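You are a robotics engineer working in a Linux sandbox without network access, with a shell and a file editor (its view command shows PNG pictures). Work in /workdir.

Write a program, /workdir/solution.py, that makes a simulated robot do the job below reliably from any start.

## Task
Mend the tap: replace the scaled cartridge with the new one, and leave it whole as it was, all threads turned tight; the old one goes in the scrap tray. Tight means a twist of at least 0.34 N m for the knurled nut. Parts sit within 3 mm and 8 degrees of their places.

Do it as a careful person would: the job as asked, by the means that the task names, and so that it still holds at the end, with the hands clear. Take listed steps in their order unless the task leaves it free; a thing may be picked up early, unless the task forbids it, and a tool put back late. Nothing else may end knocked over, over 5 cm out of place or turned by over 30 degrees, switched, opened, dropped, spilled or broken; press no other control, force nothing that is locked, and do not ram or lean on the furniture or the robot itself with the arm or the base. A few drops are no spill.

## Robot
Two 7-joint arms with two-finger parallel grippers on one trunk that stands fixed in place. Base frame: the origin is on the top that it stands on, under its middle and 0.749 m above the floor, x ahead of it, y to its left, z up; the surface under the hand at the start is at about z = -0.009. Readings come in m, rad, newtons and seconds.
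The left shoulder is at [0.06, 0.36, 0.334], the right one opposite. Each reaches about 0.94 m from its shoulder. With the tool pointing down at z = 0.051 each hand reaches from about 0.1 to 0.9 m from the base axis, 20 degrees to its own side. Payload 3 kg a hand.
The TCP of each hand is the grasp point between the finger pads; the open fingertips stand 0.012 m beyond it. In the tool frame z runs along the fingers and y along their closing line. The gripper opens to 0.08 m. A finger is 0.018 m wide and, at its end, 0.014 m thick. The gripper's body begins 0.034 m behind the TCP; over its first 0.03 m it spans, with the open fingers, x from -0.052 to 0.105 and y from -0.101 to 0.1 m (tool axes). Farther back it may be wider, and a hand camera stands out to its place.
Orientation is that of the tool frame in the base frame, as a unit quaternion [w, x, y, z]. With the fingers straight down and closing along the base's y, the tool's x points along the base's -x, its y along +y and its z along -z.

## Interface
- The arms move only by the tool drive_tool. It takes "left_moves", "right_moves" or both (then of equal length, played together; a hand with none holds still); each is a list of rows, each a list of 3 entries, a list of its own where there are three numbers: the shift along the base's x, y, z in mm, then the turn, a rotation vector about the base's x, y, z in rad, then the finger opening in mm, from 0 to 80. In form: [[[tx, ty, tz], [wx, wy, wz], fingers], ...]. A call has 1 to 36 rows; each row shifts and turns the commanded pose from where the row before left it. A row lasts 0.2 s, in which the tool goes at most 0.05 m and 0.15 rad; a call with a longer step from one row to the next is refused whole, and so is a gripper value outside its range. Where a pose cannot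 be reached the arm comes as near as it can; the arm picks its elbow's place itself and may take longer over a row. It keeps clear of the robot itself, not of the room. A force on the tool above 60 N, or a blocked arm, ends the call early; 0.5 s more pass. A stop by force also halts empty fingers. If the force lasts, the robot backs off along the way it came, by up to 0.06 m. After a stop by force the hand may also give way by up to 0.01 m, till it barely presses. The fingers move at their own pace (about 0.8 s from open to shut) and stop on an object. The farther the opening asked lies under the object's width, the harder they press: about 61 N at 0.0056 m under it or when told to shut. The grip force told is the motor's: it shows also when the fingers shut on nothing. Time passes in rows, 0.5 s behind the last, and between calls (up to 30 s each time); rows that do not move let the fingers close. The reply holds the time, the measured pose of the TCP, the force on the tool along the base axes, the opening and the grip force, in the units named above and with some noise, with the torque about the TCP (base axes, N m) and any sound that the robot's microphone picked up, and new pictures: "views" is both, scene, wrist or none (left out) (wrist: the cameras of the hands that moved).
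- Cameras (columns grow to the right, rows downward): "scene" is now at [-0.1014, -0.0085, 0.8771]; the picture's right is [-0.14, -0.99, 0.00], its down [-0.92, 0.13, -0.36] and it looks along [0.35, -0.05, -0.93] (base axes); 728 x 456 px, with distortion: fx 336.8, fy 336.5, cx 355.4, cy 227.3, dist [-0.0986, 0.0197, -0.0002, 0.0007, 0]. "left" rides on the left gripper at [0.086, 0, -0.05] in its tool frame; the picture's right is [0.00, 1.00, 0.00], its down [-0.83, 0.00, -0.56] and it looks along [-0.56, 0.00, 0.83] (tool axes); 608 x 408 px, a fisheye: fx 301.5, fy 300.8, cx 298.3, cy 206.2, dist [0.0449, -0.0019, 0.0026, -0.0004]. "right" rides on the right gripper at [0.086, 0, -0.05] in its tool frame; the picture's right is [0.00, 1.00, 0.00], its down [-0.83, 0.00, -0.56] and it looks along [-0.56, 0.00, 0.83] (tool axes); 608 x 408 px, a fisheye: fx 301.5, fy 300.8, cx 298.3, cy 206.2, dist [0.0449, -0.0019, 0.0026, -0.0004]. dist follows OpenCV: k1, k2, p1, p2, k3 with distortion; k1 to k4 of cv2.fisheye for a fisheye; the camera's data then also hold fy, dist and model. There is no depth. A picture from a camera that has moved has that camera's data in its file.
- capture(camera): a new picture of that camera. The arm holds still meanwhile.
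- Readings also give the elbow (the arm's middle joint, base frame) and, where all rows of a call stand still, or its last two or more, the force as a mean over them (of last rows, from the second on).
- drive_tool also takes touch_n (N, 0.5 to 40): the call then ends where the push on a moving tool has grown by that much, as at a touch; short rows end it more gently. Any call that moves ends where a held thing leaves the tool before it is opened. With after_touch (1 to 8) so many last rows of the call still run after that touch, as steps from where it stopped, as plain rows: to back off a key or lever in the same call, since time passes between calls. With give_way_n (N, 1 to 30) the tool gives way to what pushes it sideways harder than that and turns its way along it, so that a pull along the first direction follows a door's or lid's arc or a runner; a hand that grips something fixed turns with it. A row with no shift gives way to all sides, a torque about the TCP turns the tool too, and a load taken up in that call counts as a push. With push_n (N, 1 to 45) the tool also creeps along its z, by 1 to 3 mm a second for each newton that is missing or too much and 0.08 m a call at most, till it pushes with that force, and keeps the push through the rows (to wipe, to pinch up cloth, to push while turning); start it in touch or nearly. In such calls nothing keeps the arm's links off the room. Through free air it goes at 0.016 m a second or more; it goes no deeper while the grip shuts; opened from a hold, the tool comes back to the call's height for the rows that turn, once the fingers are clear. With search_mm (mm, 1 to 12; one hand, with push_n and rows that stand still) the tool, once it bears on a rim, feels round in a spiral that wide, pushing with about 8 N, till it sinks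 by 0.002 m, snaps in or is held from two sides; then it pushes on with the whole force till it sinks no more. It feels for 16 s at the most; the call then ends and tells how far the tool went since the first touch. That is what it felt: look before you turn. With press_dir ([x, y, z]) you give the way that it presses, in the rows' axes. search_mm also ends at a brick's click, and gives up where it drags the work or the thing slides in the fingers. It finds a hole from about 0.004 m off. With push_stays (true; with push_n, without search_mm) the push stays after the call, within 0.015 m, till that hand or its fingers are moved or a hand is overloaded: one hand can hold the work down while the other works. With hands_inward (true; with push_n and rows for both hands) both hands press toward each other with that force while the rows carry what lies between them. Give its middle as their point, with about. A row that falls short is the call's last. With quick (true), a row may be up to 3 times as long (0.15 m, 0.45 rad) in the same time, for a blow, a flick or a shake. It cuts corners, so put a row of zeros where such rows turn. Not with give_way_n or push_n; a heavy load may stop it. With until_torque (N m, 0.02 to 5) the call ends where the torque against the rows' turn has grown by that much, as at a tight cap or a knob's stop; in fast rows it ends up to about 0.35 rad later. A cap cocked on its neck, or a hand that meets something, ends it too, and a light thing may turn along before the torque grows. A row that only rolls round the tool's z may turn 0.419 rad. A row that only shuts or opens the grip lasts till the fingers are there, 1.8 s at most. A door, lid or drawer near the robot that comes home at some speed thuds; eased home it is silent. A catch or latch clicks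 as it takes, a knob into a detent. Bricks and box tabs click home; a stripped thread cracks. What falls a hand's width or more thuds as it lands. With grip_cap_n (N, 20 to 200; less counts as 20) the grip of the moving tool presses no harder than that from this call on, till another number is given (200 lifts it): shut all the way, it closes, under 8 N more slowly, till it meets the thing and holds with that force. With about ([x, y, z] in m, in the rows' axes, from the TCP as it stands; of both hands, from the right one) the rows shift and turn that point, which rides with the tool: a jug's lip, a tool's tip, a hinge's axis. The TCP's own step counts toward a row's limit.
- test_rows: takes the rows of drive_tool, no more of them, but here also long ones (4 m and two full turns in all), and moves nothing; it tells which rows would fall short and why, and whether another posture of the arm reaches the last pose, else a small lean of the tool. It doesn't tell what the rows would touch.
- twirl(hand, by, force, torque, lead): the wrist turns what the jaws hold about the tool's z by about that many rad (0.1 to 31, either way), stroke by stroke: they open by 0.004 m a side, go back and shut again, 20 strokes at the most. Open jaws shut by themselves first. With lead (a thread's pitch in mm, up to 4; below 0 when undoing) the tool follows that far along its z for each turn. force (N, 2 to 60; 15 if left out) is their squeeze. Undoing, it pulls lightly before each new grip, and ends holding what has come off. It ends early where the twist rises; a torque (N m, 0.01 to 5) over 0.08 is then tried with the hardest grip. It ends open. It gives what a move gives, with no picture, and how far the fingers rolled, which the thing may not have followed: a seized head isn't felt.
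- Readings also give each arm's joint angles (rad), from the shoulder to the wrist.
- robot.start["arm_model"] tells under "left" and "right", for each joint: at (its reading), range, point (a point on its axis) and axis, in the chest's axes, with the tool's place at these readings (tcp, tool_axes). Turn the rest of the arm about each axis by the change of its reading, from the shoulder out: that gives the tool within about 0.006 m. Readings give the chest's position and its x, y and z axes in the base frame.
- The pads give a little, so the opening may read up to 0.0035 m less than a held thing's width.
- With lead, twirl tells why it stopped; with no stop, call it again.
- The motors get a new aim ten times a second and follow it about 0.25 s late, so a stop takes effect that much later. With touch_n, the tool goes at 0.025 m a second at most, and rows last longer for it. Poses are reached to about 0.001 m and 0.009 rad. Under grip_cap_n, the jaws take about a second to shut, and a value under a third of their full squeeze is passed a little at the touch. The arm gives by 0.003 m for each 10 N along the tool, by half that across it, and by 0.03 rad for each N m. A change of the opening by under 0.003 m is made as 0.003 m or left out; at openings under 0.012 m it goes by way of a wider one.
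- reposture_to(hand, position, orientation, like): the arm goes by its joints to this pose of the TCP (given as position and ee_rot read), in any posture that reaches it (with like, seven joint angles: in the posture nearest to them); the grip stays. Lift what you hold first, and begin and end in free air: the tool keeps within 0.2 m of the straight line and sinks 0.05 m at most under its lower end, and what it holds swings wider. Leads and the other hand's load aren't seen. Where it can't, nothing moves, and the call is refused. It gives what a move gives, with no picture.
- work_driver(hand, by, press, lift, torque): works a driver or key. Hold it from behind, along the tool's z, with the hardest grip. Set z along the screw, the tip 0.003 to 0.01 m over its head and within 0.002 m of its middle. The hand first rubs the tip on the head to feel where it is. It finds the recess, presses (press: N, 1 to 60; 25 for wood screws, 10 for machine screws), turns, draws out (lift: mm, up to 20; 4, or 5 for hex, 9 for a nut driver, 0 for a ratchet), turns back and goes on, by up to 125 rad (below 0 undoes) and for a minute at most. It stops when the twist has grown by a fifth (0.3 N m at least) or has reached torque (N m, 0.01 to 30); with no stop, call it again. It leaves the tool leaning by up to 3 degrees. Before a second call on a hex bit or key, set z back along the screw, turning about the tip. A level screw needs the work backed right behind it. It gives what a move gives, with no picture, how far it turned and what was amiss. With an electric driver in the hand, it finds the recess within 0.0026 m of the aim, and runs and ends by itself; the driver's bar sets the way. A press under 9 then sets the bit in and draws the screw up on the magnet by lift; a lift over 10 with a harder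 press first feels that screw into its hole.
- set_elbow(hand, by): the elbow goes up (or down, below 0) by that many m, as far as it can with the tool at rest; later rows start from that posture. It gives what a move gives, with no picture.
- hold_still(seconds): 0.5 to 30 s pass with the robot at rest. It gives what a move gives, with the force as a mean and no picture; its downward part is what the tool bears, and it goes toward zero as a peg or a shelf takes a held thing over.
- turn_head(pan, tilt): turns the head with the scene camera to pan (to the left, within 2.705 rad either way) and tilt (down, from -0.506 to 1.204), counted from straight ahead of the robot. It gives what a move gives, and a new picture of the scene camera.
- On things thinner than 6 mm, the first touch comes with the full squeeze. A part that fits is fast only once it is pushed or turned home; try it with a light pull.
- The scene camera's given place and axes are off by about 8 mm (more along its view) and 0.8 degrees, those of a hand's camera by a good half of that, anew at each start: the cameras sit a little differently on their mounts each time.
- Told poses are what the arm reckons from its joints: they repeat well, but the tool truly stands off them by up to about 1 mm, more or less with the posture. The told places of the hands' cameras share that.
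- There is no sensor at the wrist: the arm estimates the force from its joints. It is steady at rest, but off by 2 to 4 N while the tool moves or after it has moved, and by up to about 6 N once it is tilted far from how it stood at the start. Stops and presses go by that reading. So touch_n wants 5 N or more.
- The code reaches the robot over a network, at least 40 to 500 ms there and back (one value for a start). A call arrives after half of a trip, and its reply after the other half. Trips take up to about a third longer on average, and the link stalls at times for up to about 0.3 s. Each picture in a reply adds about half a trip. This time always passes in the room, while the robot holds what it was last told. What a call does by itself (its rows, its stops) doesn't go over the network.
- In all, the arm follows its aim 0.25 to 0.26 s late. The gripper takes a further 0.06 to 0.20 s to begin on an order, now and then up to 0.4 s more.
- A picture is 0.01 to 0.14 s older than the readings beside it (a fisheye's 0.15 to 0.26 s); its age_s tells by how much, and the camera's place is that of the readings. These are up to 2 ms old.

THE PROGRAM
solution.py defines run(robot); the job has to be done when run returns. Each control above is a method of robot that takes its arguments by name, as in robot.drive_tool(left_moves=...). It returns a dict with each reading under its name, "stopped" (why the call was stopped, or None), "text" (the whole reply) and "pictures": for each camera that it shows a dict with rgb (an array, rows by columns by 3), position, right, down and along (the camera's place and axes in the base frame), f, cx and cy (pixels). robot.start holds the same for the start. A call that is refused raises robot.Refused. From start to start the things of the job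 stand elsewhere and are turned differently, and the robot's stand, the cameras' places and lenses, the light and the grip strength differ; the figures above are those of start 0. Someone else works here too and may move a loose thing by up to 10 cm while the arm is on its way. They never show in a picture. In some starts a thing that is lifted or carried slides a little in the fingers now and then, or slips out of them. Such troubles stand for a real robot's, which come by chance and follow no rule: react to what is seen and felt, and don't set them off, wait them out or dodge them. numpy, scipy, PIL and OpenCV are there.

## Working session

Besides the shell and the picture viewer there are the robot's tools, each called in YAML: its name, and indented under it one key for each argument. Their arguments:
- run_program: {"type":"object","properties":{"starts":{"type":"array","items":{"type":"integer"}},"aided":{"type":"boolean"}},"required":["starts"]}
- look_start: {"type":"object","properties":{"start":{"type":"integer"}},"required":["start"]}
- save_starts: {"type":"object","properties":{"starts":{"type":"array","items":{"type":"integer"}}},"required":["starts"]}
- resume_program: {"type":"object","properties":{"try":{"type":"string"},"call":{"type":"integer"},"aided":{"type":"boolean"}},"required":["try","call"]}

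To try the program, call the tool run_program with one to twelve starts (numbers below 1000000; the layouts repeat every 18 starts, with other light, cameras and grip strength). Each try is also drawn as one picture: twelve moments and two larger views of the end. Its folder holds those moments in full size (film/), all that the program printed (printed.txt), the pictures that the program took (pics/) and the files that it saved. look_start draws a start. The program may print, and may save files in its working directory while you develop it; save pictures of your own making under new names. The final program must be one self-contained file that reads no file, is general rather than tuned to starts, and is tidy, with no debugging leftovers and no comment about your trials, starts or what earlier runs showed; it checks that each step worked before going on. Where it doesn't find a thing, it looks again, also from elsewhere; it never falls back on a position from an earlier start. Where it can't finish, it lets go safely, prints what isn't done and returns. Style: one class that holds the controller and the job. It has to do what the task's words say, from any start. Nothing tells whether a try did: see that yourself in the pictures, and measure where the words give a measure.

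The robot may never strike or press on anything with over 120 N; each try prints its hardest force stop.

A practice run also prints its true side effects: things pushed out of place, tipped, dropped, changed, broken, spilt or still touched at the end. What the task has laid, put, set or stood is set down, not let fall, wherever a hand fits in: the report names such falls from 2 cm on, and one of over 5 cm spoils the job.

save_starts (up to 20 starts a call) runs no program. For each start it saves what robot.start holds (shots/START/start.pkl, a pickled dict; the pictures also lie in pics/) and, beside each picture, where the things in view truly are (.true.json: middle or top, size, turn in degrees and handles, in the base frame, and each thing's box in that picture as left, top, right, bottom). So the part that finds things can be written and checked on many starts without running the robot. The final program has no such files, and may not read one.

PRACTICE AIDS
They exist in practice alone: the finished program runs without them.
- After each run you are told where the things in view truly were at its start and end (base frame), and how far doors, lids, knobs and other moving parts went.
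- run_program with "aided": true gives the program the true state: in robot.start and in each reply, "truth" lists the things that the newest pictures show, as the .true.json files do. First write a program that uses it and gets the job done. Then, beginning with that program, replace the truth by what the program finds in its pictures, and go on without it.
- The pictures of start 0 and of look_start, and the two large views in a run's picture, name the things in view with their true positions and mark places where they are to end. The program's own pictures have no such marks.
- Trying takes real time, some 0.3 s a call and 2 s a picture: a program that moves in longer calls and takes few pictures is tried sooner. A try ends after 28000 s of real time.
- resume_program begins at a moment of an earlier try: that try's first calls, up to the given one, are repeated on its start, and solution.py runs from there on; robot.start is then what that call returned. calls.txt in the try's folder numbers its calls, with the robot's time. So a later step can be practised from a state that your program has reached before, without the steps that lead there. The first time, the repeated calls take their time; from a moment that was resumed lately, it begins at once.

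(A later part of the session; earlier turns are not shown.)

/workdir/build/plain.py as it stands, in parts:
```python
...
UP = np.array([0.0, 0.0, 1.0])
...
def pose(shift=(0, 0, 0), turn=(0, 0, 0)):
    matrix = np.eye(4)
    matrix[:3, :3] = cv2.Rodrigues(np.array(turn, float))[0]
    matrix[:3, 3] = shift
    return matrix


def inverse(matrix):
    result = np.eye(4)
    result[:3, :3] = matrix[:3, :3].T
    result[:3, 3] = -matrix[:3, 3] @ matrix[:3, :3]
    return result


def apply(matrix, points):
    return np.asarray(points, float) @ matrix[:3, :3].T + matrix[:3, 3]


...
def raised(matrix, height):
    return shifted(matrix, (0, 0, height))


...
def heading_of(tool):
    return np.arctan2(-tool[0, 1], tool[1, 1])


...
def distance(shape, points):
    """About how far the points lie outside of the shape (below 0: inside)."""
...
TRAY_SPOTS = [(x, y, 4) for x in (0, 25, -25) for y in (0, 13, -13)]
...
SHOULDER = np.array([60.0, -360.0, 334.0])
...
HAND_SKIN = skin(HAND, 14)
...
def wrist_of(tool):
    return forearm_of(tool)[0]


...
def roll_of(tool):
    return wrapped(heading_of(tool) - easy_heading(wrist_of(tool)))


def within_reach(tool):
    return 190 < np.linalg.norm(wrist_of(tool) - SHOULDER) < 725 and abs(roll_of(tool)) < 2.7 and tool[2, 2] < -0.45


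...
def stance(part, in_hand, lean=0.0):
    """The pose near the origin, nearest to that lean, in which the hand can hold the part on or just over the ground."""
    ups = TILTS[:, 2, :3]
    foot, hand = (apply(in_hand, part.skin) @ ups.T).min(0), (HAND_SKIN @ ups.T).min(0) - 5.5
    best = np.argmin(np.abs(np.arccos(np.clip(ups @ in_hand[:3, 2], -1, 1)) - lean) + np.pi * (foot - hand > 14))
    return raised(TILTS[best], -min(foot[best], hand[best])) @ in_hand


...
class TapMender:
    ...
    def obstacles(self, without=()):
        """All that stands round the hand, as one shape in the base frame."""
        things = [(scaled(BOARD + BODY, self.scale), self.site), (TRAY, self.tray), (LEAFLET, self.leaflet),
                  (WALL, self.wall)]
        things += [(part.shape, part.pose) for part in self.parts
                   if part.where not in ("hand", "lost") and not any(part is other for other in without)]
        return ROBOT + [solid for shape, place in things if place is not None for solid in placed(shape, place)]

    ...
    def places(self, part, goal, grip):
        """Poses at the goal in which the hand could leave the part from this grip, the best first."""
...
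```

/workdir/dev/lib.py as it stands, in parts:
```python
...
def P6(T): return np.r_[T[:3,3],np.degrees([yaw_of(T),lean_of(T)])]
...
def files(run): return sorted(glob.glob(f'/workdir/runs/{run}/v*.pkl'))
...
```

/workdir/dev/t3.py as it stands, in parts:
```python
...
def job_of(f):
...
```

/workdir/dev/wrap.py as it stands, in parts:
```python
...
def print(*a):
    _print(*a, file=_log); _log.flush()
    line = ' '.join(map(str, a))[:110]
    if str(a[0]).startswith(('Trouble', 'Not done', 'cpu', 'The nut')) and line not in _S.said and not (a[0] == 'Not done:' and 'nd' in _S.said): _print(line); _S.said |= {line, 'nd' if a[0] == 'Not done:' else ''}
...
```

```bash
cd /workdir; cat mk; cat dev/wrap.py; cat dev/drop.py; cat dev/ctx.sh
```

```text
#!/bin/bash
# mk [final | extra.py]
cd /workdir; cat src/*.py > build/plain.py
if [ "$1" = final ]; then cp build/plain.py solution.py; else cat build/plain.py dev/wrap.py $1 > solution.py; fi
python3 -c "import ast;ast.parse(open('solution.py').read())" && wc -l build/plain.py


# ================= development logging (not part of the final program)
import pickle as _pk, time as _tm, traceback as _tb, sys as _sys
np.set_printoptions(precision=2, suppress=True, linewidth=200)
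_S = Record(n=0, job=None, truth={}, fits=[], hook=None, said=set())
_print, _log = print, open('log.txt', 'w')
def print(*a):
    _print(*a, file=_log); _log.flush()
    line = ' '.join(map(str, a))[:110]
    if str(a[0]).startswith(('Trouble', 'Not done', 'cpu', 'The nut')) and line not in _S.said and not (a[0] == 'Not done:' and 'nd' in _S.said): _print(line); _S.said |= {line, 'nd' if a[0] == 'Not done:' else ''}
def _p6(T): return np.r_[T[:3, 3], np.degrees([yaw_of(T), lean_of(T)])].round(1).tolist()
class _Spy:
    def __init__(s, r): s._r = r; s.start = r.start; s.Refused = r.Refused
    def __getattr__(s, name):
        f = getattr(s._r, name)
        def call(**kw):
            r = f(**kw)
            who = '>'.join(x.name for x in _tb.extract_stack() if hasattr(TapMender, x.name) and x.name not in ('work', 'drive', 'bring', 'manage'))
            extra = [l[:150] for l in r['text'].split('\n') if l and not l.startswith(('left_', 'right_', 'chest', 'head', 'clock', 'truth', 'left joints', 'right joints', 'stops so far', 'picture', 'right:', 'scene:'))]
            extra = [e.split('; the commanded')[0].replace('(right hand)', '') for e in extra]
            if name == 'test_rows':
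                if 'every row' not in r['text']: print('   test', who, extra)
            elif 'right_position' in r:
                w, x, y, z = r['right_ee_rot']; T = pose(1000 * np.array(r['right_position']), Rotation.from_quat([x, y, z, w]).as_rotvec())
                print('%6.1f %s %s h%.1f l%.1f F%s Tz%.2f w%.1f %s' % (r['clock'], who, T[:3, 3].round(1).tolist(), np.degrees(heading_of(T)), 180 - np.degrees(lean_of(T)), r['right_force'], r['right_wrist_torque'][2], 1000 * r['right_gripper_width'], (extra or '') if 'travel' not in who and 'straighten' not in who else (r['right_joint angles'], extra)))
            for e in extra:
                if name != 'test_rows' and ('leant' in e or 'limit' in e or 'thud' in e or 'blocked' in e): print('Trouble* %.0f' % r['clock'], who[-30:], e)
            if r.get('truth'): _S.truth = {t['name']: t for t in r['truth'] if isinstance(t, dict)}
            _sys.stdout.flush()
            return r
        return call
_view_of, _fit_pose, _match, _calibrate, _look = view_of, fit_pose, match, calibrate, TapMender.look
def view_of(p):
    v = _view_of(p); v.n = _S.n; _S.n += 1
    if p['model'] != 'fisheye': _dump(v)
    return v
def _dump(v):
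    j = _S.job
    st = {k: getattr(j, k) for k in ('mount', 'site', 'scale', 'tray', 'leaflet', 'grip', 'room', 'top', 'wall', 'attempt')}
    st['parts'] = [(p.pose, p.where) for p in j.parts]
    who = [x.name for x in _tb.extract_stack() if hasattr(TapMender, x.name)]
    _pk.dump(dict(pic=v.lens, tool=getattr(v, 'tool', None), opening=getattr(v, 'opening', None), state=st, truth=_S.truth, who=who, part=getattr(_S, 'part', None)), open('v%03d.pkl' % v.n, 'wb'))
def _look2(s): v = _look(s); _dump(v); return v
TapMender.look = _look2
_NAMES = {'lever': 'tap lever', 'stop ring': 'scald stop ring', 'old cartridge': 'scaled cartridge'}
def _name(shape): return next((p.name for p in _S.job.parts if p.shape is shape), '?')
def match(views, shape, *a, **k):
    r = _match(views, shape, *a, **k); print('   match v%d %s %.2f %s' % (views[-1].n, _name(shape), r[0], _p6(r[1]))); return r
def _spy(name):
    f = getattr(TapMender, name)
    def g(s, part, views, *a):
        r = f(s, part, views, *a); t = _S.truth.get(_NAMES.get(part.name, part.name))
        print('   SEE %s v%s %s %.2f %s l%.0f' % (name[7:], [v.n for v in views], part.name, r[0], apply(r[1], part.middle).round(1).tolist(), np.degrees(lean_of(r[1]))), ('TRUE', t['centre'], t['tilt']) if t else ''); return r
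    setattr(TapMender, name, g)
_spy('fit_on_tap'); _spy('fit_on_ground')
def fit_pose(views, shape, start, spread, covers=(), **k):
    r = _fit_pose(views, shape, start, spread, covers, **k); n = _name(shape); t = _S.truth.get(_NAMES.get(n, n))
    print('   fit v%d %s %.2f %s' % (views[-1].n, n, r[1], _p6(r[0])), ('TRUE', t['centre'], t['foot_top_z'][0], t['yaw'], t['tilt']) if t else '')
    return r
def calibrate(*a):
    r = _calibrate(*a); d = inverse(CAMERA_MOUNT) @ r[0]
    print('   CAL mount', r[0][:3, 3] - CAMERA_MOUNT[:3, 3], np.degrees(turn_between(pose(), d)), 'site', np.r_[r[1][:3, 3], np.degrees(yaw_of(r[1]))], 'scale %.4f support %.2f' % r[2:]); return r
_cg, _bring = TapMender.check_grip, TapMender.bring
def _cg2(s, v):
    a = s.grip.in_hand; r = _cg(s, v); b = s.grip.in_hand
    print('   GRIP %s moved %s turned %s' % (s.held.name, (b @ inverse(a))[:3, 3], np.degrees(turn_between(a, b)))); return r
TapMender.check_grip = _cg2
_sf = TapMender.set_fingers
def _sf2(s, o, **k):
    _sf(s, o, **k)
    if k: print('   grip force', s.reading['right_gripper_force'])
    if k and _tb.extract_stack()[-2].name == 'pick' and s.reading.get('truth') is not None or k and _tb.extract_stack()[-2].name == 'pick' and _S.truth: s.look()
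TapMender.set_fingers = _sf2
def _bring2(s, part, goal): _S.part = part.name; return _bring(s, part, goal)
TapMender.bring = _bring2
def run(robot):
    t = _tm.process_time(); _S.job = TapMender(_Spy(robot))
    (_S.hook or TapMender.work)(_S.job)
    print('cpu %.0f s, pictures %d' % (_tm.process_time() - t, _S.n))

# ---- practice hook: lets parts fall on their way, to exercise the recovery
DROP = {('lever', 0): .25, ('dome cover', 0): .25, ('stop ring', 0): .15, ('knurled nut', 0): .25, ('old cartridge', 0): .4, ('new cartridge', 1): .5, ('knurled nut', 1): .4, ('stop ring', 1): .3, ('dome cover', 1): .5, ('lever', 1): .7}
TRIES = 8
def hook(j):
    rng = np.random.default_rng(int(1e4 * j.reading['pictures']['scene']['f']) % 10**6); done = set(); drive = TapMender.drive
    def drive2(s, rows, **o):
        who = [x.name for x in _tb.extract_stack()]
        key = s.held and (s.held.name, int('insert' in who))
        if s.held and who[-3:-1] == ['carry_over', 'travel'] and key not in done:
            done.add(key)
            if rng.random() < DROP.get(key, 0):
                k = int(rng.integers(0, min(len(rows), 33))); w = s.width() + 14
                print('DROP', key, k, 'of', len(rows))
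                s.reading = s.robot.drive_tool(right_moves=rows[:k] + [[a, b, w] for a, b, _ in (rows[k:k + 2] + screw_rows(0, 0, 0))])
                return drive(s, screw_rows(0, 0, 0))
        return drive(s, rows, **o)
    TapMender.drive = drive2
    look = TapMender.look; limit = [0]; manage = TapMender.manage
    def look2(s):
        if _S.n > limit[0]: raise StopIteration_()
        return look(s)
    class StopIteration_(Exception): pass
    def manage2(s, name, step): limit[0] = _S.n + 70; return manage(s, name, step)
    TapMender.look, TapMender.manage = look2, manage2
    try: j.work()
    except StopIteration_: print('Not done: gave up', _S.part)
_S.hook = hook
#!/bin/bash
# ctx.sh run pattern before after
grep -v '   match\|   test\|   fit' /workdir/runs/$1/log.txt | grep -m${5:-1} -B$3 -A$4 "$2" | sed 's/the force on the tool changed by as much as was asked/touch/; s/(\[[^]]*\], \[\])//; s/pick>approach>/p>a>/' | cut -c1-200
```

```bash
cd /workdir && ls runs | grep 038; dev/ctx.sh 038_start8 'old cartridge needs another grip' 30 60; 
```

```text
038_start0
038_start1
038_start10
038_start11
038_start2
038_start3
038_start4
038_start5
038_start6
038_start7
038_start8
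038_start9
 418.8 set_down>lower>move [364.1, 224.0, 15.6] h-179.9 l57.0 F[-1.5, -0.1, -1.6] Tz0.28 w49.0 ['stopped in row 18 : touch']
 420.3 set_down>leave>let_go>set_fingers [364.2, 224.0, 15.6] h-179.9 l57.0 F[-1.2, 0.0, -1.4] Tz0.28 w73.0 
 421.4 set_down>leave>look [364.1, 224.0, 15.6] h-179.9 l57.0 F[-1.2, -0.1, -1.3] Tz0.27 w73.0 
   SEE ground v[34] knurled nut 0.71 [364.8, 223.9, 10.8] l0 ('TRUE', [0.365, 0.224, 0.011], 0)
 424.3 set_down>leave>rise>move [363.8, 223.5, 76.9] h-179.8 l57.0 F[-2.1, -0.1, -2.3] Tz-0.21 w73.0 
 425.4 set_down>leave>look [363.8, 223.6, 76.8] h-179.9 l57.0 F[-2.1, -0.1, -2.3] Tz-0.21 w73.0 
   SEE ground v[35] knurled nut 0.71 [364.9, 223.9, 10.2] l0 ('TRUE', [0.365, 0.224, 0.011], 0)
Done: take the knurled nut off
 432.8 approach>go_above>travel [244.9, 7.2, 212.9] h75.2 l11.8 F[-0.4, 1.1, -0.4] Tz0.13 w33.9 
 433.9 approach>look [244.9, 7.5, 212.8] h75.4 l12.0 F[-0.5, 1.1, -0.4] Tz0.13 w33.9 
   SEE tap v[36] old cartridge 0.41 [244.5, 6.7, 124.4] l1 ('TRUE', [0.245, 0.008, 0.124], 0)
 435.6 pick>move [243.7, 8.0, 205.1] h76.6 l10.8 F[-1.2, 0.5, 1.0] Tz0.28 w33.9 
 440.2 pick>lower>move [244.1, 7.6, 150.2] h76.5 l11.6 F[-0.9, 0.6, -0.1] Tz0.18 w33.9 
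 441.7 pick>set_fingers [244.2, 7.6, 150.2] h76.6 l11.6 F[-0.1, 0.9, 0.3] Tz0.25 w10.2 
   grip force 47.6
 442.9 pick>look [244.2, 7.6, 150.2] h76.6 l11.6 F[0.3, 0.2, 0.5] Tz0.27 w10.2 
 445.0 pick>take>rise>move [244.2, 7.0, 166.1] h76.5 l11.6 F[-1.0, 0.8, -1.8] Tz0.09 w10.2 
 446.4 lift_clear>rise>move [244.1, 7.3, 190.8] h76.5 l11.6 F[0.7, 1.8, -1.5] Tz-0.02 w10.2 
 450.7 set_down>carry_over>travel [348.3, -128.2, 122.8] h79.9 l11.6 F[-1.4, 0.2, -0.9] Tz0.27 w10.2 
 451.8 set_down>carry_over>look [348.4, -128.2, 123.1] h79.9 l11.6 F[-1.3, 0.1, -1.0] Tz0.26 w10.2 
   GRIP old cartridge moved [-0.  0.  0.] turned [0. 0. 0.]
 454.1 set_down>travel [347.5, -128.0, 113.3] h80.5 l11.7 F[-0.8, 0.9, -1.0] Tz0.33 w10.2 
 457.6 set_down>lower>move [347.5, -127.7, 76.7] h79.9 l11.2 F[0.1, 0.8, -0.8] Tz0.27 w10.2 
 460.7 set_down>lower>move [347.8, -127.6, 63.5] h79.9 l11.2 F[-1.1, 1.5, -0.7] Tz0.15 w10.2 ['stopped in row 11 : touch']
 462.2 set_down>leave>let_go>set_fingers [347.8, -127.7, 63.4] h79.9 l11.2 F[-0.6, 1.1, -0.9] Tz0.13 w34.2 
 463.3 set_down>leave>look [347.8, -127.6, 63.5] h79.9 l11.2 F[-0.5, 1.2, -0.8] Tz0.14 w34.2 
   SEE ground v[39] old cartridge 0.51 [347.9, -127.5, 37.0] l0 ('TRUE', [0.348, -0.127, 0.037], 0)
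 466.1 set_down>leave>rise>move [347.7, -128.7, 125.3] h79.9 l11.2 F[-0.9, 1.0, -0.5] Tz-0.06 w34.2 
 467.2 set_down>leave>look [347.7, -128.6, 125.2] h79.9 l11.2 F[-1.1, 0.9, -0.5] Tz-0.06 w34.2 
   SEE ground v[40] old cartridge 0.46 [348.2, -127.8, 37.0] l0 ('TRUE', [0.348, -0.127, 0.037], 0)
Trouble: the old cartridge needs another grip
 469.1 approach>look [347.7, -128.6, 125.2] h79.9 l11.2 F[-0.9, 0.9, -0.5] Tz-0.07 w34.2 
   SEE ground v[41] old cartridge 0.45 [348.2, -127.9, 37.0] l0 ('TRUE', [0.348, -0.127, 0.037], 0)
 474.4 pick>move [348.2, -127.5, 118.0] h79.5 l11.6 F[-1.3, 1.4, 0.8] Tz0.23 w34.2 
 479.1 pick>lower>move [348.3, -127.1, 62.7] h79.0 l11.8 F[-0.6, 1.0, 1.2] Tz0.35 w34.2 
 480.6 pick>set_fingers [348.2, -127.2, 62.5] h79.0 l11.8 F[-1.0, 1.1, 1.4] Tz0.34 w10.2 
   grip force 48.5
 481.7 pick>look [348.2, -127.2, 62.5] h79.0 l11.8 F[-1.2, 1.1, 1.3] Tz0.35 w10.2 
 483.8 pick>take>rise>move [348.3, -127.3, 78.2] h79.0 l11.8 F[-0.5, -0.9, -1.7] Tz0.16 w10.2 
 485.1 lift_clear>rise>move [348.4, -127.3, 92.0] h79.0 l11.7 F[-1.4, 1.1, -2.0] Tz-0.03 w10.2 
 490.8 set_down>carry_over>travel [95.4, -128.4, 127.6] h80.1 l11.2 F[-0.7, 0.8, -1.2] Tz0.11 w10.2 
 491.9 set_down>carry_over>look [95.3, -128.3, 127.8] h80.1 l11.2 F[-0.7, 0.8, -1.3] Tz0.11 w10.2 
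   GRIP old cartridge moved [-0. -0.  0.] turned [ 0. -0. -0.]
Trouble: the old cartridge has turned too far in the fingers
Trouble: the hand can't bring the old cartridge to the tray in this grip
 498.7 set_down>carry_over>travel [347.9, -127.6, 121.8] h80.0 l11.5 F[-0.6, 0.8, -1.8] Tz0.12 w10.2 
 499.8 set_down>carry_over>look [348.0, -128.0, 121.8] h80.0 l11.5 F[-0.5, 0.8, -1.5] Tz0.10 w10.2 
   GRIP old cartridge moved [-0.  0.  0.] turned [ 0.  0. -0.]
 502.0 set_down>travel [348.0, -128.0, 112.0] h80.0 l11.5 F[-0.9, 0.3, -0.6] Tz0.26 w10.2 
 505.3 set_down>lower>move [348.0, -128.1, 75.6] h80.0 l11.5 F[0.5, 1.2, -1.2] Tz0.20 w10.2 
 508.5 set_down>lower>move [348.3, -128.1, 62.4] h80.0 l11.5 F[0.5, 0.1, 0.7] Tz0.24 w10.2 ['stopped in row 11 : touch']
 509.8 set_down>leave>let_go>set_fingers [348.3, -128.2, 62.3] h80.0 l11.5 F[0.2, -0.2, 0.2] Tz0.25 w34.2 
 510.8 set_down>leave>look [348.3, -128.1, 62.3] h80.0 l11.5 F[0.3, -0.1, 0.3] Tz0.23 w34.2 
   SEE ground v[45] old cartridge 0.49 [348.2, -128.3, 37.1] l0 ('TRUE', [0.348, -0.128, 0.037], 0)
 516.9 set_down>leave>rise>move [348.5, -127.9, 124.6] h80.0 l11.5 F[-0.4, 0.2, -0.7] Tz0.00 w34.2 
 518.0 set_down>leave>look [348.6, -127.8, 124.7] h80.0 l11.5 F[-0.2, 0.1, -0.7] Tz-0.01 w34.2 
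   SEE ground v[46] old cartridge 0.46 [348.1, -128.4, 37.0] l0 ('TRUE', [0.348, -0.128, 0.037], 0)
Trouble: the old cartridge needs another grip
 525.6 straighten_arm>travel [243.4, 7.1, 376.2] h108.3 l0.2 F[-0.8, 0.6, 0.1] Tz0.17 w34.2 
 528.1 straighten_arm>align_arm [243.3, 7.3, 376.1] h108.3 l0.1 F[-0.4, 0.5, 0.3] Tz0.42 w34.2 
 532.2 approach>go_above>travel [347.7, -128.9, 125.6] h81.0 l11.5 F[0.0, 1.3, 1.1] Tz0.23 w34.2 
 533.2 approach>look [347.7, -128.9, 125.8] h81.1 l11.5 F[0.0, 1.3, 0.9] Tz0.25 w34.2 
   SEE ground v[47] old cartridge 0.46 [348.2, -128.6, 37.0] l0 ('TRUE', [0.348, -0.128, 0.037], 0)
 538.5 pick>move [348.8, -128.8, 117.3] h79.2 l11.5 F[-1.1, 0.8, 0.6] Tz0.25 w34.2 
 543.0 pick>lower>move [348.3, -128.6, 62.9] h79.2 l11.5 F[0.0, 1.4, 0.8] Tz0.34 w34.2 
 544.5 pick>set_fingers [348.2, -128.6, 62.8] h79.2 l11.5 F[0.1, 1.1, 0.8] Tz0.39 w10.2 
   grip force 48.0
 545.6 pick>look [348.2, -128.6, 62.7] h79.2 l11.5 F[0.1, 1.1, 0.9] Tz0.38 w10.2 
 547.6 pick>take>rise>move [348.1, -129.1, 79.3] h79.2 l11.5 F[-0.4, 0.4, -2.0] Tz0.04 w10.2 
 549.0 lift_clear>rise>move [348.2, -128.1, 92.1] h79.2 l11.5 F[-1.3, 0.4, -1.8] Tz0.15 w10.2 
 552.6 set_down>carry_over>travel [348.6, -128.5, 122.8] h119.9 l11.6 F[-1.1, -0.8, -0.5] Tz0.20 w10.2 
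 553.7 set_down>carry_over>look [348.5, -128.6, 122.8] h119.9 l11.6 F[-1.3, -0.8, -0.5] Tz0.21 w10.2 
   GRIP old cartridge moved [-0.  0.  0.] turned [ 0. -0.  0.]
 556.0 set_down>travel [347.6, -127.8, 111.7] h120.3 l11.1 F[-0.8, -0.5, -1.9] Tz0.25 w10.2 
 559.3 set_down>lower>move [347.9, -128.2, 76.2] h119.9 l11.5 F[-2.0, -0.3, -1.1] Tz0.45 w10.2 
 562.4 set_down>lower>move [348.0, -128.2, 62.9] h119.8 l11.8 F[-1.1, 0.4, -1.9] Tz0.20 w10.2 ['stopped in row 11 : touch']
 563.9 set_down>leave>let_go>set_fingers [348.0, -128.2, 62.9] h119.8 l11.8 F[-0.9, 0.5, 0.0] Tz0.15 w34.2 
 565.0 set_down>leave>look [348.0, -128.3, 62.9] h119.8 l11.8 F[-0.9, 0.8, -0.2] Tz0.16 w34.2 
   SEE ground v[50] old cartridge 0.45 [348.3, -128.3, 36.8] l0 ('TRUE', [0.348, -0.128, 0.037], 0)
 571.3 set_down>leave>rise>move [347.5, -128.1, 125.0] h119.8 l11.8 F[-0.9, 0.2, -0.2] Tz-0.01 w34.2 
 572.4 set_down>leave>look [347.5, -127.9, 124.9] h119.8 l11.8 F[-1.0, 0.0, -0.4] Tz-0.07 w34.2 
   SEE ground v[51] old cartridge 0.41 [348.3, -128.4, 36.9] l0 ('TRUE', [0.348, -0.128, 0.037], 0)
Trouble: the old cartridge needs another grip
 580.5 approach>go_above>travel [349.1, -128.2, 124.5] h28.5 l11.2 F[-0.8, 1.4, 0.3] Tz0.03 w34.2 
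 581.6 approach>look [349.0, -128.1, 124.5] h28.9 l11.2 F[-0.8, 1.3, 0.2] Tz0.02 w34.2 
   SEE ground v[52] old cartridge 0.51 [347.7, -128.5, 37.0] l0 ('TRUE', [0.348, -0.128, 0.037], 0)
 586.9 pick>move [347.8, -127.9, 117.7] h29.4 l11.8 F[0.1, 0.3, 0.1] Tz0.23 w34.2 
 591.6 pick>lower>move [347.9, -128.3, 62.2] h29.7 l11.6 F[-0.4, 1.1, 0.5] Tz0.32 w34.2 
 593.1 pick>set_fingers [347.9, -128.3, 62.2] h29.7 l11.6 F[-0.2, 1.1, 0.5] Tz0.31 w10.2 
   grip force 47.8
 594.2 pick>look [347.9, -128.4, 62.2] h29.7 l11.6 F[-0.3, 1.2, 0.7] Tz0.31 w10.2 
```

```bash
cd /workdir && cat dev/lib.py dev/t3.py dev/ed.py; sed -n 280,298p src/e_job.py
```

```text
import sys,glob,pickle,json,time,os
exec(compile(''.join(open(f).read() for f in sorted(glob.glob('/workdir/src/*.py'))),'/workdir/build/plain.py','exec'))
np.set_printoptions(precision=2,suppress=True,linewidth=190)
def sheet(ims,out,cols=4):
    ims=list(ims)
    while len(ims)%cols: ims.append(ims[0]*0)
    cv2.imwrite(out,np.vstack([np.hstack(ims[i:i+cols]) for i in range(0,len(ims),cols)])[...,::-1])
def overlay(v,shape,T,covers=(),size=320,pad=14,text=''):
    P=visible_edges(v,shape,T,covers)[0]; p=pixels_of(v,apply(T,P)) if len(P) else np.array([[0,0],[608,408.]])
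    c=(p.min(0)+p.max(0))/2; k=size/((p.max(0)-p.min(0)).max()+2*pad); k=-k if v.lens['model']=='fisheye' else k
    A=np.array([[k,0,size/2-k*c[0]],[0,k,size/2-k*c[1]]]); im=cv2.warpAffine(np.asarray(v.lens['rgb']),A,(size,size),flags=cv2.INTER_CUBIC)
    for q in p@A[:,:2].T+A[:,2]: cv2.circle(im,(int(q[0]*16),int(q[1]*16)),12,(0,255,0),-1,cv2.LINE_AA,4)
    cv2.putText(im,text,(2,12),0,0.42,(255,255,0),1,cv2.LINE_AA)
    return im
def P6(T): return np.r_[T[:3,3],np.degrees([yaw_of(T),lean_of(T)])]
def load(f):
    d=pickle.load(open(f,'rb')); v=view_of(d['pic']); v.d=d; v.f=f; v.who=d['who']; v.truth=d['truth']; v.state=d['state']; v.part=d['part']
    if d['tool'] is not None:
        v.tool,v.opening=d['tool'],d['opening']; v.camera=v.tool@d['state']['mount']
        v.usable[silhouette(v,placed(fingers(v.opening),v.tool),2)]=0
    return v
def who(f): return pickle.load(open(f,'rb'))['who']
def files(run): return sorted(glob.glob(f'/workdir/runs/{run}/v*.pkl'))
def last_state(run): return pickle.load(open(files(run)[-1],'rb'))['state']
def draw(v,items,k=1.0):
    im=cv2.resize(np.asarray(v.lens['rgb']),None,fx=k,fy=k,interpolation=cv2.INTER_CUBIC)
    for P,col in items:
        if len(P):
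            for q in (pixels_of(v,P)+0.5)*k-0.5: cv2.circle(im,(int(q[0]*16),int(q[1]*16)),12,col,-1,cv2.LINE_AA,4)
    return np.ascontiguousarray(im[::-1,::-1]) if v.lens['model']=='fisheye' else im
NAMES={'lever': 'tap lever', 'stop ring': 'scald stop ring', 'old cartridge': 'scaled cartridge'}
ORDER=['lever','dome cover','stop ring','knurled nut','old cartridge','new cartridge']
GOOD=['018_start1','018_start2']+[f'019_start{s}' for s in (0,3,4,6,7,8,17)]
def index(runs):
    out=[]
    for run in runs:
        c=f'/workdir/runs/{run}/index.pk'
        if not os.path.exists(c):
            L=[]
            for f in files(run):
                d=pickle.load(open(f,'rb')); d.pop('pic'); d['state'].pop('room',0); d['state'].pop('top',0); L.append(dict(d,f=f,run=run))
            pickle.dump(L,open(c,'wb'))
        out+=pickle.load(open(c,'rb'))
    return out
def part_of(name,scale): return parts_at(scale)[ORDER.index(name)]
def true_pose(truth,name,scale):
    t=truth.get(NAMES.get(name,name))
    if not t: return None
    c=np.array(t['centre'])*1000; off={'lever':(34,0,17),'dome cover':(0,0,22.5),'stop ring':(0,0,4.25),'knurled nut':(0,0,13.6)}.get(name,(0,0,38.7))
    return pose(c,(0,0,np.radians(t['yaw'])))@pose(turn=(0,np.radians(t['tilt'])*(name=='lever'),0))@pose(-np.array(off)*scale)
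exec(open('dev/lib.py').read())
def job_of(f):
    v=load(f); j=TapMender(Record(start=None)); st=v.state
    for k in st: k!='parts' and setattr(j,k,st[k])
    j.place_tap(j.site,j.scale)
    if j.top is None or j.top.shape!=MAP.shape[:2] or int(f.split('/')[-2][:3])<33:
        sc=next(x for x in map(load,files(f.split('/')[-2])[:4]) if x.lens['model']!='fisheye'); t=table_map(sc,j.site[2,3])
        j.room=MAP_STEP * cv2.distanceTransform(cv2.medianBlur(t.bare.astype(np.uint8), 3), cv2.DIST_L2, 5); j.top,j.wall=find_table(j.room)
    for p,(T,w) in zip(j.parts,st['parts']): p.pose,p.where=T,w
    j.held=next((p for p in j.parts if p.where=='hand'),None)
    return j,v
if __name__=='__main__':
    j,v=job_of('runs/019_start0/v054.pkl'); print(v.who,j.held.name,P6(j.leaflet),P6(j.tray),[(p.name,p.where,P6(p.pose)) for p in j.parts])
    for h in (0,30,60,100,150,200,250,300):
        T=raised(v.tool,h); print(h,j.is_clear([T],50,13), distance(placed(LEAFLET,j.leaflet),apply(T,skin(HAND,14))).min())
        w=wrist_of(T); print(w, distance(placed(LEAFLET,j.leaflet),w))
def sub(f,a,b,n=1):
    f='/workdir/'+f; s=open(f).read(); assert s.count(a)==n,(f,a,s.count(a)); open(f,'w').write(s.replace(a,b))
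def swap(f,name,new):
    """replace a def (module level or method) by name"""
    import ast
    f='/workdir/'+f; s=open(f).read(); L=s.split('\n'); n=[x for x in ast.walk(ast.parse(s)) if isinstance(x,ast.FunctionDef) and x.name==name]; assert len(n)==1,(name,len(n))
    L[n[0].lineno-1:n[0].end_lineno+(0 if new.strip() else 1)]=new.strip('\n').split('\n') if new.strip() else []; open(f,'w').write('\n'.join(L))
        for spot in (near[:2, 3], *spots):
            point = np.array([*spot, 20.0])
            for roll in (-0.9, 0.9) if roll_of(self.measured()) > 0 else (0.9, -0.9):
                tools = (tool_pose(point, easy_heading(point) + roll, pitch) @ pose(-apply(CAMERA_MOUNT, span * UP))
                         for span, pitch in ((320, 0.35), (320, 0), (320, 0.7), (450, 0.5)))
                if any(self.travel(tool, None if self.held else 80) for tool in tools):
                    yield self.look()
        yield self.look()

    def spot_tray(self, view):
        """Looks for the tray all over a view, and notes where it is."""
        rough = find_tray(table_map(view, self.site[2, 3] + 20))
        if rough is None:
            return False
        places = [turned(raised(rough, self.site[2, 3]), yaw * UP) for yaw in np.radians(range(0, 180, 4))]
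        score, tray = best_of(match([view], scaled(TRAY_RIM, size), places, [(20, 0, 0), (0, 20, 0)]) for size in (0.97, 1.03))
        if score > 0.3:
            self.tray = tray
        return score > 0.3
```

```bash
cd /workdir && cat > /tmp/t.py <<'E'
exec(open('dev/t3.py').read().split("if __name__")[0])
j,v=job_of('runs/038_start8/v043.pkl')
print(v.who, P6(j.tray), P6(j.site), j.scale, P6(j.leaflet))
print(v.truth.get('scrap tray'))
for p in j.parts: print(p.name,p.where,P6(p.pose))
j2,v2=job_of('runs/038_start8/v044.pkl'); print(P6(j2.tray))
sc=[x for x in map(load,files('038_start8')[:4]) if x.lens['model']!='fisheye'][0]
cv2.imwrite('/tmp/a.png',np.asarray(sc.lens['rgb'])[...,::-1])
E
python3 /tmp/t.py; grep -n 'test' runs/038_start8/log.txt | cut -c1-260 | sed -n 1,30p; grep -c test runs/038_start8/log.txt; grep 'Trouble\|Done' runs/03[35]_start{8,26}/log.txt
```

```text
['work', 'manage', 'bring', 'set_down', 'carry_over'] [  88.   -155.     -2.95  102.      0.  ] [ 244.41    7.47   -3.92 -104.67    0.  ] 1.0533950674032433 [ 412.   -132.     -2.95  -18.      0.  ]
{'name': 'scrap tray', 'centre': [0.087, -0.159, 0.01], 'size': [0.129, 0.093, 0.027], 'yaw': -76.0, 'tilt': 0, 'foot_top_z': [-0.004, 0.024]}
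lever table [268.13 160.05  -3.32 -79.79   0.03]
dome cover table [ 380.04  111.15   -3.18 -119.83    0.02]
stop ring table [380.09 -31.96  -3.84 160.17   0.05]
knurled nut table [364.87 223.93  -4.14   0.08   0.  ]
old cartridge hand [  95.63 -128.38   61.54   -9.78    0.56]
new cartridge table [113.11  85.23  -2.96  44.41   0.03]
[  86.33 -155.     -3.92  102.      0.  ]
460:   test set_down>carry_over>travel>can_follow ["right hand would fall short: row 33, 34, 35 (row 33: the arm would meet the robot's body; short by 0.02 m and 0.0 rad; no clear posture reaches the la"]
461:   test set_down>carry_over>travel>can_follow ['right hand would fall short: row 24, 25, 26, 27, 28, 29, 30, 31, 32, 33, 34, 35 (row 24: the arm would meet the other arm; short by 0.001 m and 0.14 r']
462:   test set_down>carry_over>travel>can_follow ['right hand would fall short: row 21, 22, 23, 24, 25, 26, 27, 28, 29, 30, 31, 32, 33, 34, 35 (row 21: the arm is stretched; short by 0.003 m and 0.122 ']
463:   test set_down>carry_over>travel>can_follow ["right hand would fall short: row 34, 35 (row 34: the arm would meet the robot's body; short by 0.06 m and 0.0 rad; no clear posture reaches the last p"]
464:   test set_down>carry_over>travel>can_follow ['right hand would fall short: row 25, 26, 27, 28, 29, 30, 31, 32, 33, 34, 35 (row 25: the arm would meet the other arm; short by 0.034 m and 0.14 rad; ']
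465:   test set_down>carry_over>travel>can_follow ['right hand would fall short: row 19, 20, 21, 22, 23, 24, 25, 26, 27, 28, 29, 30, 31, 32, 33, 34, 35 (row 19: the arm is stretched; short by 0.002 m an']
466:   test set_down>carry_over>travel>can_follow ['right hand would fall short: row 22, 23, 24, 25, 26, 27, 28, 29, 30, 31, 32, 33, 34, 35 (row 22: the arm would meet the other arm; short by 0.034 m an']
467:   test set_down>carry_over>travel>can_follow ["right hand would fall short: row 33, 34, 35 (row 33: the arm would meet the robot's body; short by 0.026 m and 0.0 rad; no clear posture reaches the l"]
8
runs/035_start26/log.txt:Done: find and measure the tap
runs/035_start26/log.txt:Done: take the lever off
runs/035_start26/log.txt:Done: take the dome cover off
runs/035_start26/log.txt:Done: measure the open tap
runs/035_start26/log.txt:Done: take the stop ring off
runs/035_start26/log.txt:Done: take the knurled nut off
runs/035_start26/log.txt:Trouble: the old cartridge has turned too far in the fingers
runs/035_start26/log.txt:Trouble: the hand can't bring the old cartridge to the tray in this grip
runs/035_start26/log.txt:Trouble: the hand can't bring the old cartridge to the tray in this grip
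runs/035_start26/log.txt:Trouble: the old cartridge needs another grip
runs/035_start26/log.txt:Trouble: the old cartridge has turned too far in the fingers
runs/035_start26/log.txt:Done: put the old cartridge in the scrap tray
runs/035_start26/log.txt:Done: put the new cartridge in
runs/035_start26/log.txt:Done: screw the knurled nut tight
runs/035_start26/log.txt:Done: put the stop ring on
runs/035_start26/log.txt:Done: press the dome cover on
runs/035_start26/log.txt:Done: put the lever on
runs/035_start26/log.txt:Done: take the hand cleargrep: runs/03[35]_start8/log.txt: No such file or directory
```

View /tmp/a.png

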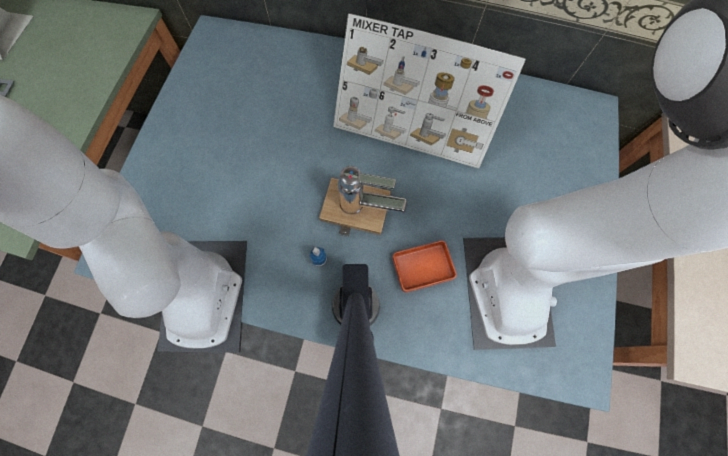

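```bash
cd /workdir && grep -n 'Trouble' runs/038_start8/log.txt | head -20; sed -n 455,470p runs/038_start8/log.txt | cut -c1-330; cat > /tmp/t.py <<'E'
exec(open('dev/t3.py').read().split("if __name__")[0])
j,v=job_of('runs/038_start8/v043.pkl')
j.measured=lambda hand='right': v.tool
part=j.held
pl=list(j.places(part,'tray',j.grip))
print(len(pl))
for p in pl:
    t=p@inverse(j.grip.in_hand); print(P6(t), np.degrees(heading_of(t)), roll_of(t), np.linalg.norm(wrist_of(t)-SHOULDER))
t=v.tool
print(roll_of(t), np.linalg.norm(wrist_of(t)-SHOULDER), wrist_of(t))
to_tool=inverse(j.grip.in_hand)
rest=stance(part,j.grip.in_hand,0)
for spot in apply(j.tray,TRAY_SPOTS)[[0,3,6]]:
  print(spot)
  for yaw in np.radians(range(0,360,20)):
    t=pose(spot,yaw*UP)@rest@to_tool
    sh=j.obstacles([part])
    ds=[min(distance([s],apply(raised(t,h),HAND_SKIN)).min() for h in (0,30,62)) for s in sh]
    print('  h%.0f roll %.2f wr %.0f'%(np.degrees(heading_of(t)),roll_of(t),np.linalg.norm(wrist_of(t)-SHOULDER)), within_reach(t), 'min %.0f at %d'%(min(ds),np.argmin(ds)))
E
python3 /tmp/t.py
```

```text
240:Trouble* 291 set_down>carry_over>travel heard: thud
243:Trouble: the knurled nut slipped out of the fingers
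419:Trouble: the knurled nut does not stand on the table
586:Trouble: the old cartridge needs another grip
671:Trouble: the old cartridge has turned too far in the fingers
672:Trouble: the hand can't bring the old cartridge to the tray in this grip
819:Trouble: the old cartridge needs another grip
1042:Trouble: the old cartridge needs another grip
1117:Trouble: the hand can't bring the old cartridge to the tray in this grip
1265:Trouble: the old cartridge needs another grip
1339:Trouble: the hand can't bring the old cartridge to the tray in this grip
1341:Trouble: the hand can't bring the old cartridge to the tray in this grip
1488:Trouble: the old cartridge needs another grip
1573:Trouble: the old cartridge has turned too far in the fingers
1585:Trouble: the old cartridge has turned too far in the fingers
 386.1 pick>set_fingers [369.9, 208.7, 21.8] h-44.1 l20.0 F[-0.9, -0.7, 1.0] Tz0.31 w49.0 
   grip force 47.4
 387.2 pick>look [369.9, 208.7, 21.8] h-44.1 l20.0 F[-0.7, -0.7, 1.0] Tz0.31 w49.0 
 389.1 pick>take>rise>move [370.3, 208.2, 37.7] h-44.1 l20.0 F[-2.1, -0.6, -1.2] Tz0.01 w49.0 
 390.4 lift_clear>rise>move [370.4, 208.9, 51.0] h-44.1 l20.0 F[-2.1, 0.4, -2.8] Tz-0.05 w49.0 
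   test set_down>carry_over>travel>can_follow ["right hand would fall short: row 33, 34, 35 (row 33: the arm would meet the robot's body; short by 0.02 m and 0.0 rad; no clear posture reaches the la"]
   test set_down>carry_over>travel>can_follow ['right hand would fall short: row 24, 25, 26, 27, 28, 29, 30, 31, 32, 33, 34, 35 (row 24: the arm would meet the other arm; short by 0.001 m and 0.14 r']
   test set_down>carry_over>travel>can_follow ['right hand would fall short: row 21, 22, 23, 24, 25, 26, 27, 28, 29, 30, 31, 32, 33, 34, 35 (row 21: the arm is stretched; short by 0.003 m and 0.122 ']
   test set_down>carry_over>travel>can_follow ["right hand would fall short: row 34, 35 (row 34: the arm would meet the robot's body; short by 0.06 m and 0.0 rad; no clear posture reaches the last p"]
   test set_down>carry_over>travel>can_follow ['right hand would fall short: row 25, 26, 27, 28, 29, 30, 31, 32, 33, 34, 35 (row 25: the arm would meet the other arm; short by 0.034 m and 0.14 rad; ']
   test set_down>carry_over>travel>can_follow ['right hand would fall short: row 19, 20, 21, 22, 23, 24, 25, 26, 27, 28, 29, 30, 31, 32, 33, 34, 35 (row 19: the arm is stretched; short by 0.002 m an']
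   test set_down>carry_over>travel>can_follow ['right hand would fall short: row 22, 23, 24, 25, 26, 27, 28, 29, 30, 31, 32, 33, 34, 35 (row 22: the arm would meet the other arm; short by 0.034 m an']
   test set_down>carry_over>travel>can_follow ["right hand would fall short: row 33, 34, 35 (row 33: the arm would meet the robot's body; short by 0.026 m and 0.0 rad; no clear posture reaches the l"]
 404.6 set_down>carry_over>travel [363.5, 221.6, 132.0] h143.9 l44.7 F[-0.6, -0.7, -0.2] Tz0.17 w49.0 ([1.326, 0.742, -0.07, 1.553, -0.724, 1.25, -0.862], [])
 407.5 set_down>carry_over>travel [363.2, 223.4, 87.1] h-179.5 l57.1 F[-2.1, 1.0, -2.0] Tz-0.09 w49.0 ([1.41, 0.698, -0.168, 1.855, -1.374, 0.855, -0.744], [])
 408.6 set_down>carry_over>look [362.4, 223.4, 87.2] h-179.8 l57.1 F[-1.5, 0.3, -2.3] Tz0.04 w49.0 
1
[  95.52 -127.84   67.1  -100.    168.54] 80.00000000000001 -0.8079221309752631 195.3560755280057
-0.8078202580447438 189.6200770503087 [  88.57 -173.08  348.12]
[  88.   -155.      1.05]
  h0 roll -2.33 wr 156 False min 19 at 6
  h20 roll -1.92 wr 160 False min 24 at 0
  h40 roll -1.54 wr 164 False min 17 at 0
  h60 roll -1.18 wr 167 False min 17 at 0
  h80 roll -0.82 wr 168 False min 26 at 6
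  h100 roll -0.47 wr 167 False min 22 at 11
  h120 roll -0.11 wr 165 False min 29 at 11
  h140 roll 0.27 wr 160 False min 29 at 6
  h160 roll 0.67 wr 157 False min 18 at 6
  h-180 roll 1.09 wr 156 False min 17 at 0
  h-160 roll 1.54 wr 159 False min 9 at 6
  h-140 roll 1.98 wr 168 False min 24 at 0
  h-120 roll 2.39 wr 186 False min 19 at 6
  h-100 roll 1.78 wr 142 False min 15 at 6
  h-80 roll 2.24 wr 191 True min 18 at 6
  h-60 roll 2.64 wr 171 False min 25 at 11
  h-40 roll 3.08 wr 160 False min 10 at 6
  h-20 roll -2.76 wr 156 False min 16 at 6
[  82.8  -130.55    1.05]
  h0 roll -2.34 wr 176 False min -0 at 1
  h20 roll -1.94 wr 180 False min 0 at 1
  h40 roll -1.57 wr 185 False min -6 at 1
  h60 roll -1.21 wr 189 False min 5 at 0
  h80 roll -0.86 wr 191 True min 17 at 11
  h100 roll -0.51 wr 190 True min 26 at 11
  h120 roll -0.16 wr 187 False min 28 at 2
  h140 roll 0.21 wr 182 False min 27 at 2
  h160 roll 0.60 wr 177 False min 6 at 1
  h-180 roll 1.01 wr 174 False min -0 at 1
  h-160 roll 1.44 wr 174 False min 0 at 1
  h-140 roll 1.88 wr 178 False min 8 at 1
  h-120 roll 2.32 wr 186 False min 17 at 0
  h-100 roll 2.72 wr 164 False min 18 at 1
  h-80 roll 2.21 wr 187 False min 7 at 1
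  h-60 roll 2.64 wr 181 False min 9 at 1
  h-40 roll 3.08 wr 175 False min 24 at 2
  h-20 roll -2.76 wr 173 False min 28 at 1
[  93.2  -179.45    1.05]
  h0 roll -2.32 wr 138 False min -5 at 6
  h20 roll -1.90 wr 140 False min 5 at 6
  h40 roll -1.51 wr 143 False min 25 at 6
  h60 roll -1.14 wr 145 False min 4 at 6
  h80 roll -0.78 wr 146 False min 3 at 6
  h100 roll -0.42 wr 145 False min 4 at 6
  h120 roll -0.05 wr 143 False min 26 at 6
  h140 roll 0.35 wr 140 False min 4 at 6
  h160 roll 0.76 wr 138 False min -5 at 6
  h-180 roll 1.21 wr 139 False min -5 at 6
  h-160 roll 1.65 wr 147 False min -14 at 6
  h-140 roll 2.07 wr 162 False min 7 at 6
  h-120 roll 1.34 wr 174 False min -5 at 6
  h-100 roll 2.45 wr 99 False min -9 at 6
  h-80 roll -2.90 wr 176 False min -4 at 6
  h-60 roll 2.66 wr 161 False min 6 at 6
  h-40 roll 3.08 wr 146 False min -14 at 6
  h-20 roll -2.76 wr 139 False min -5 at 6
```

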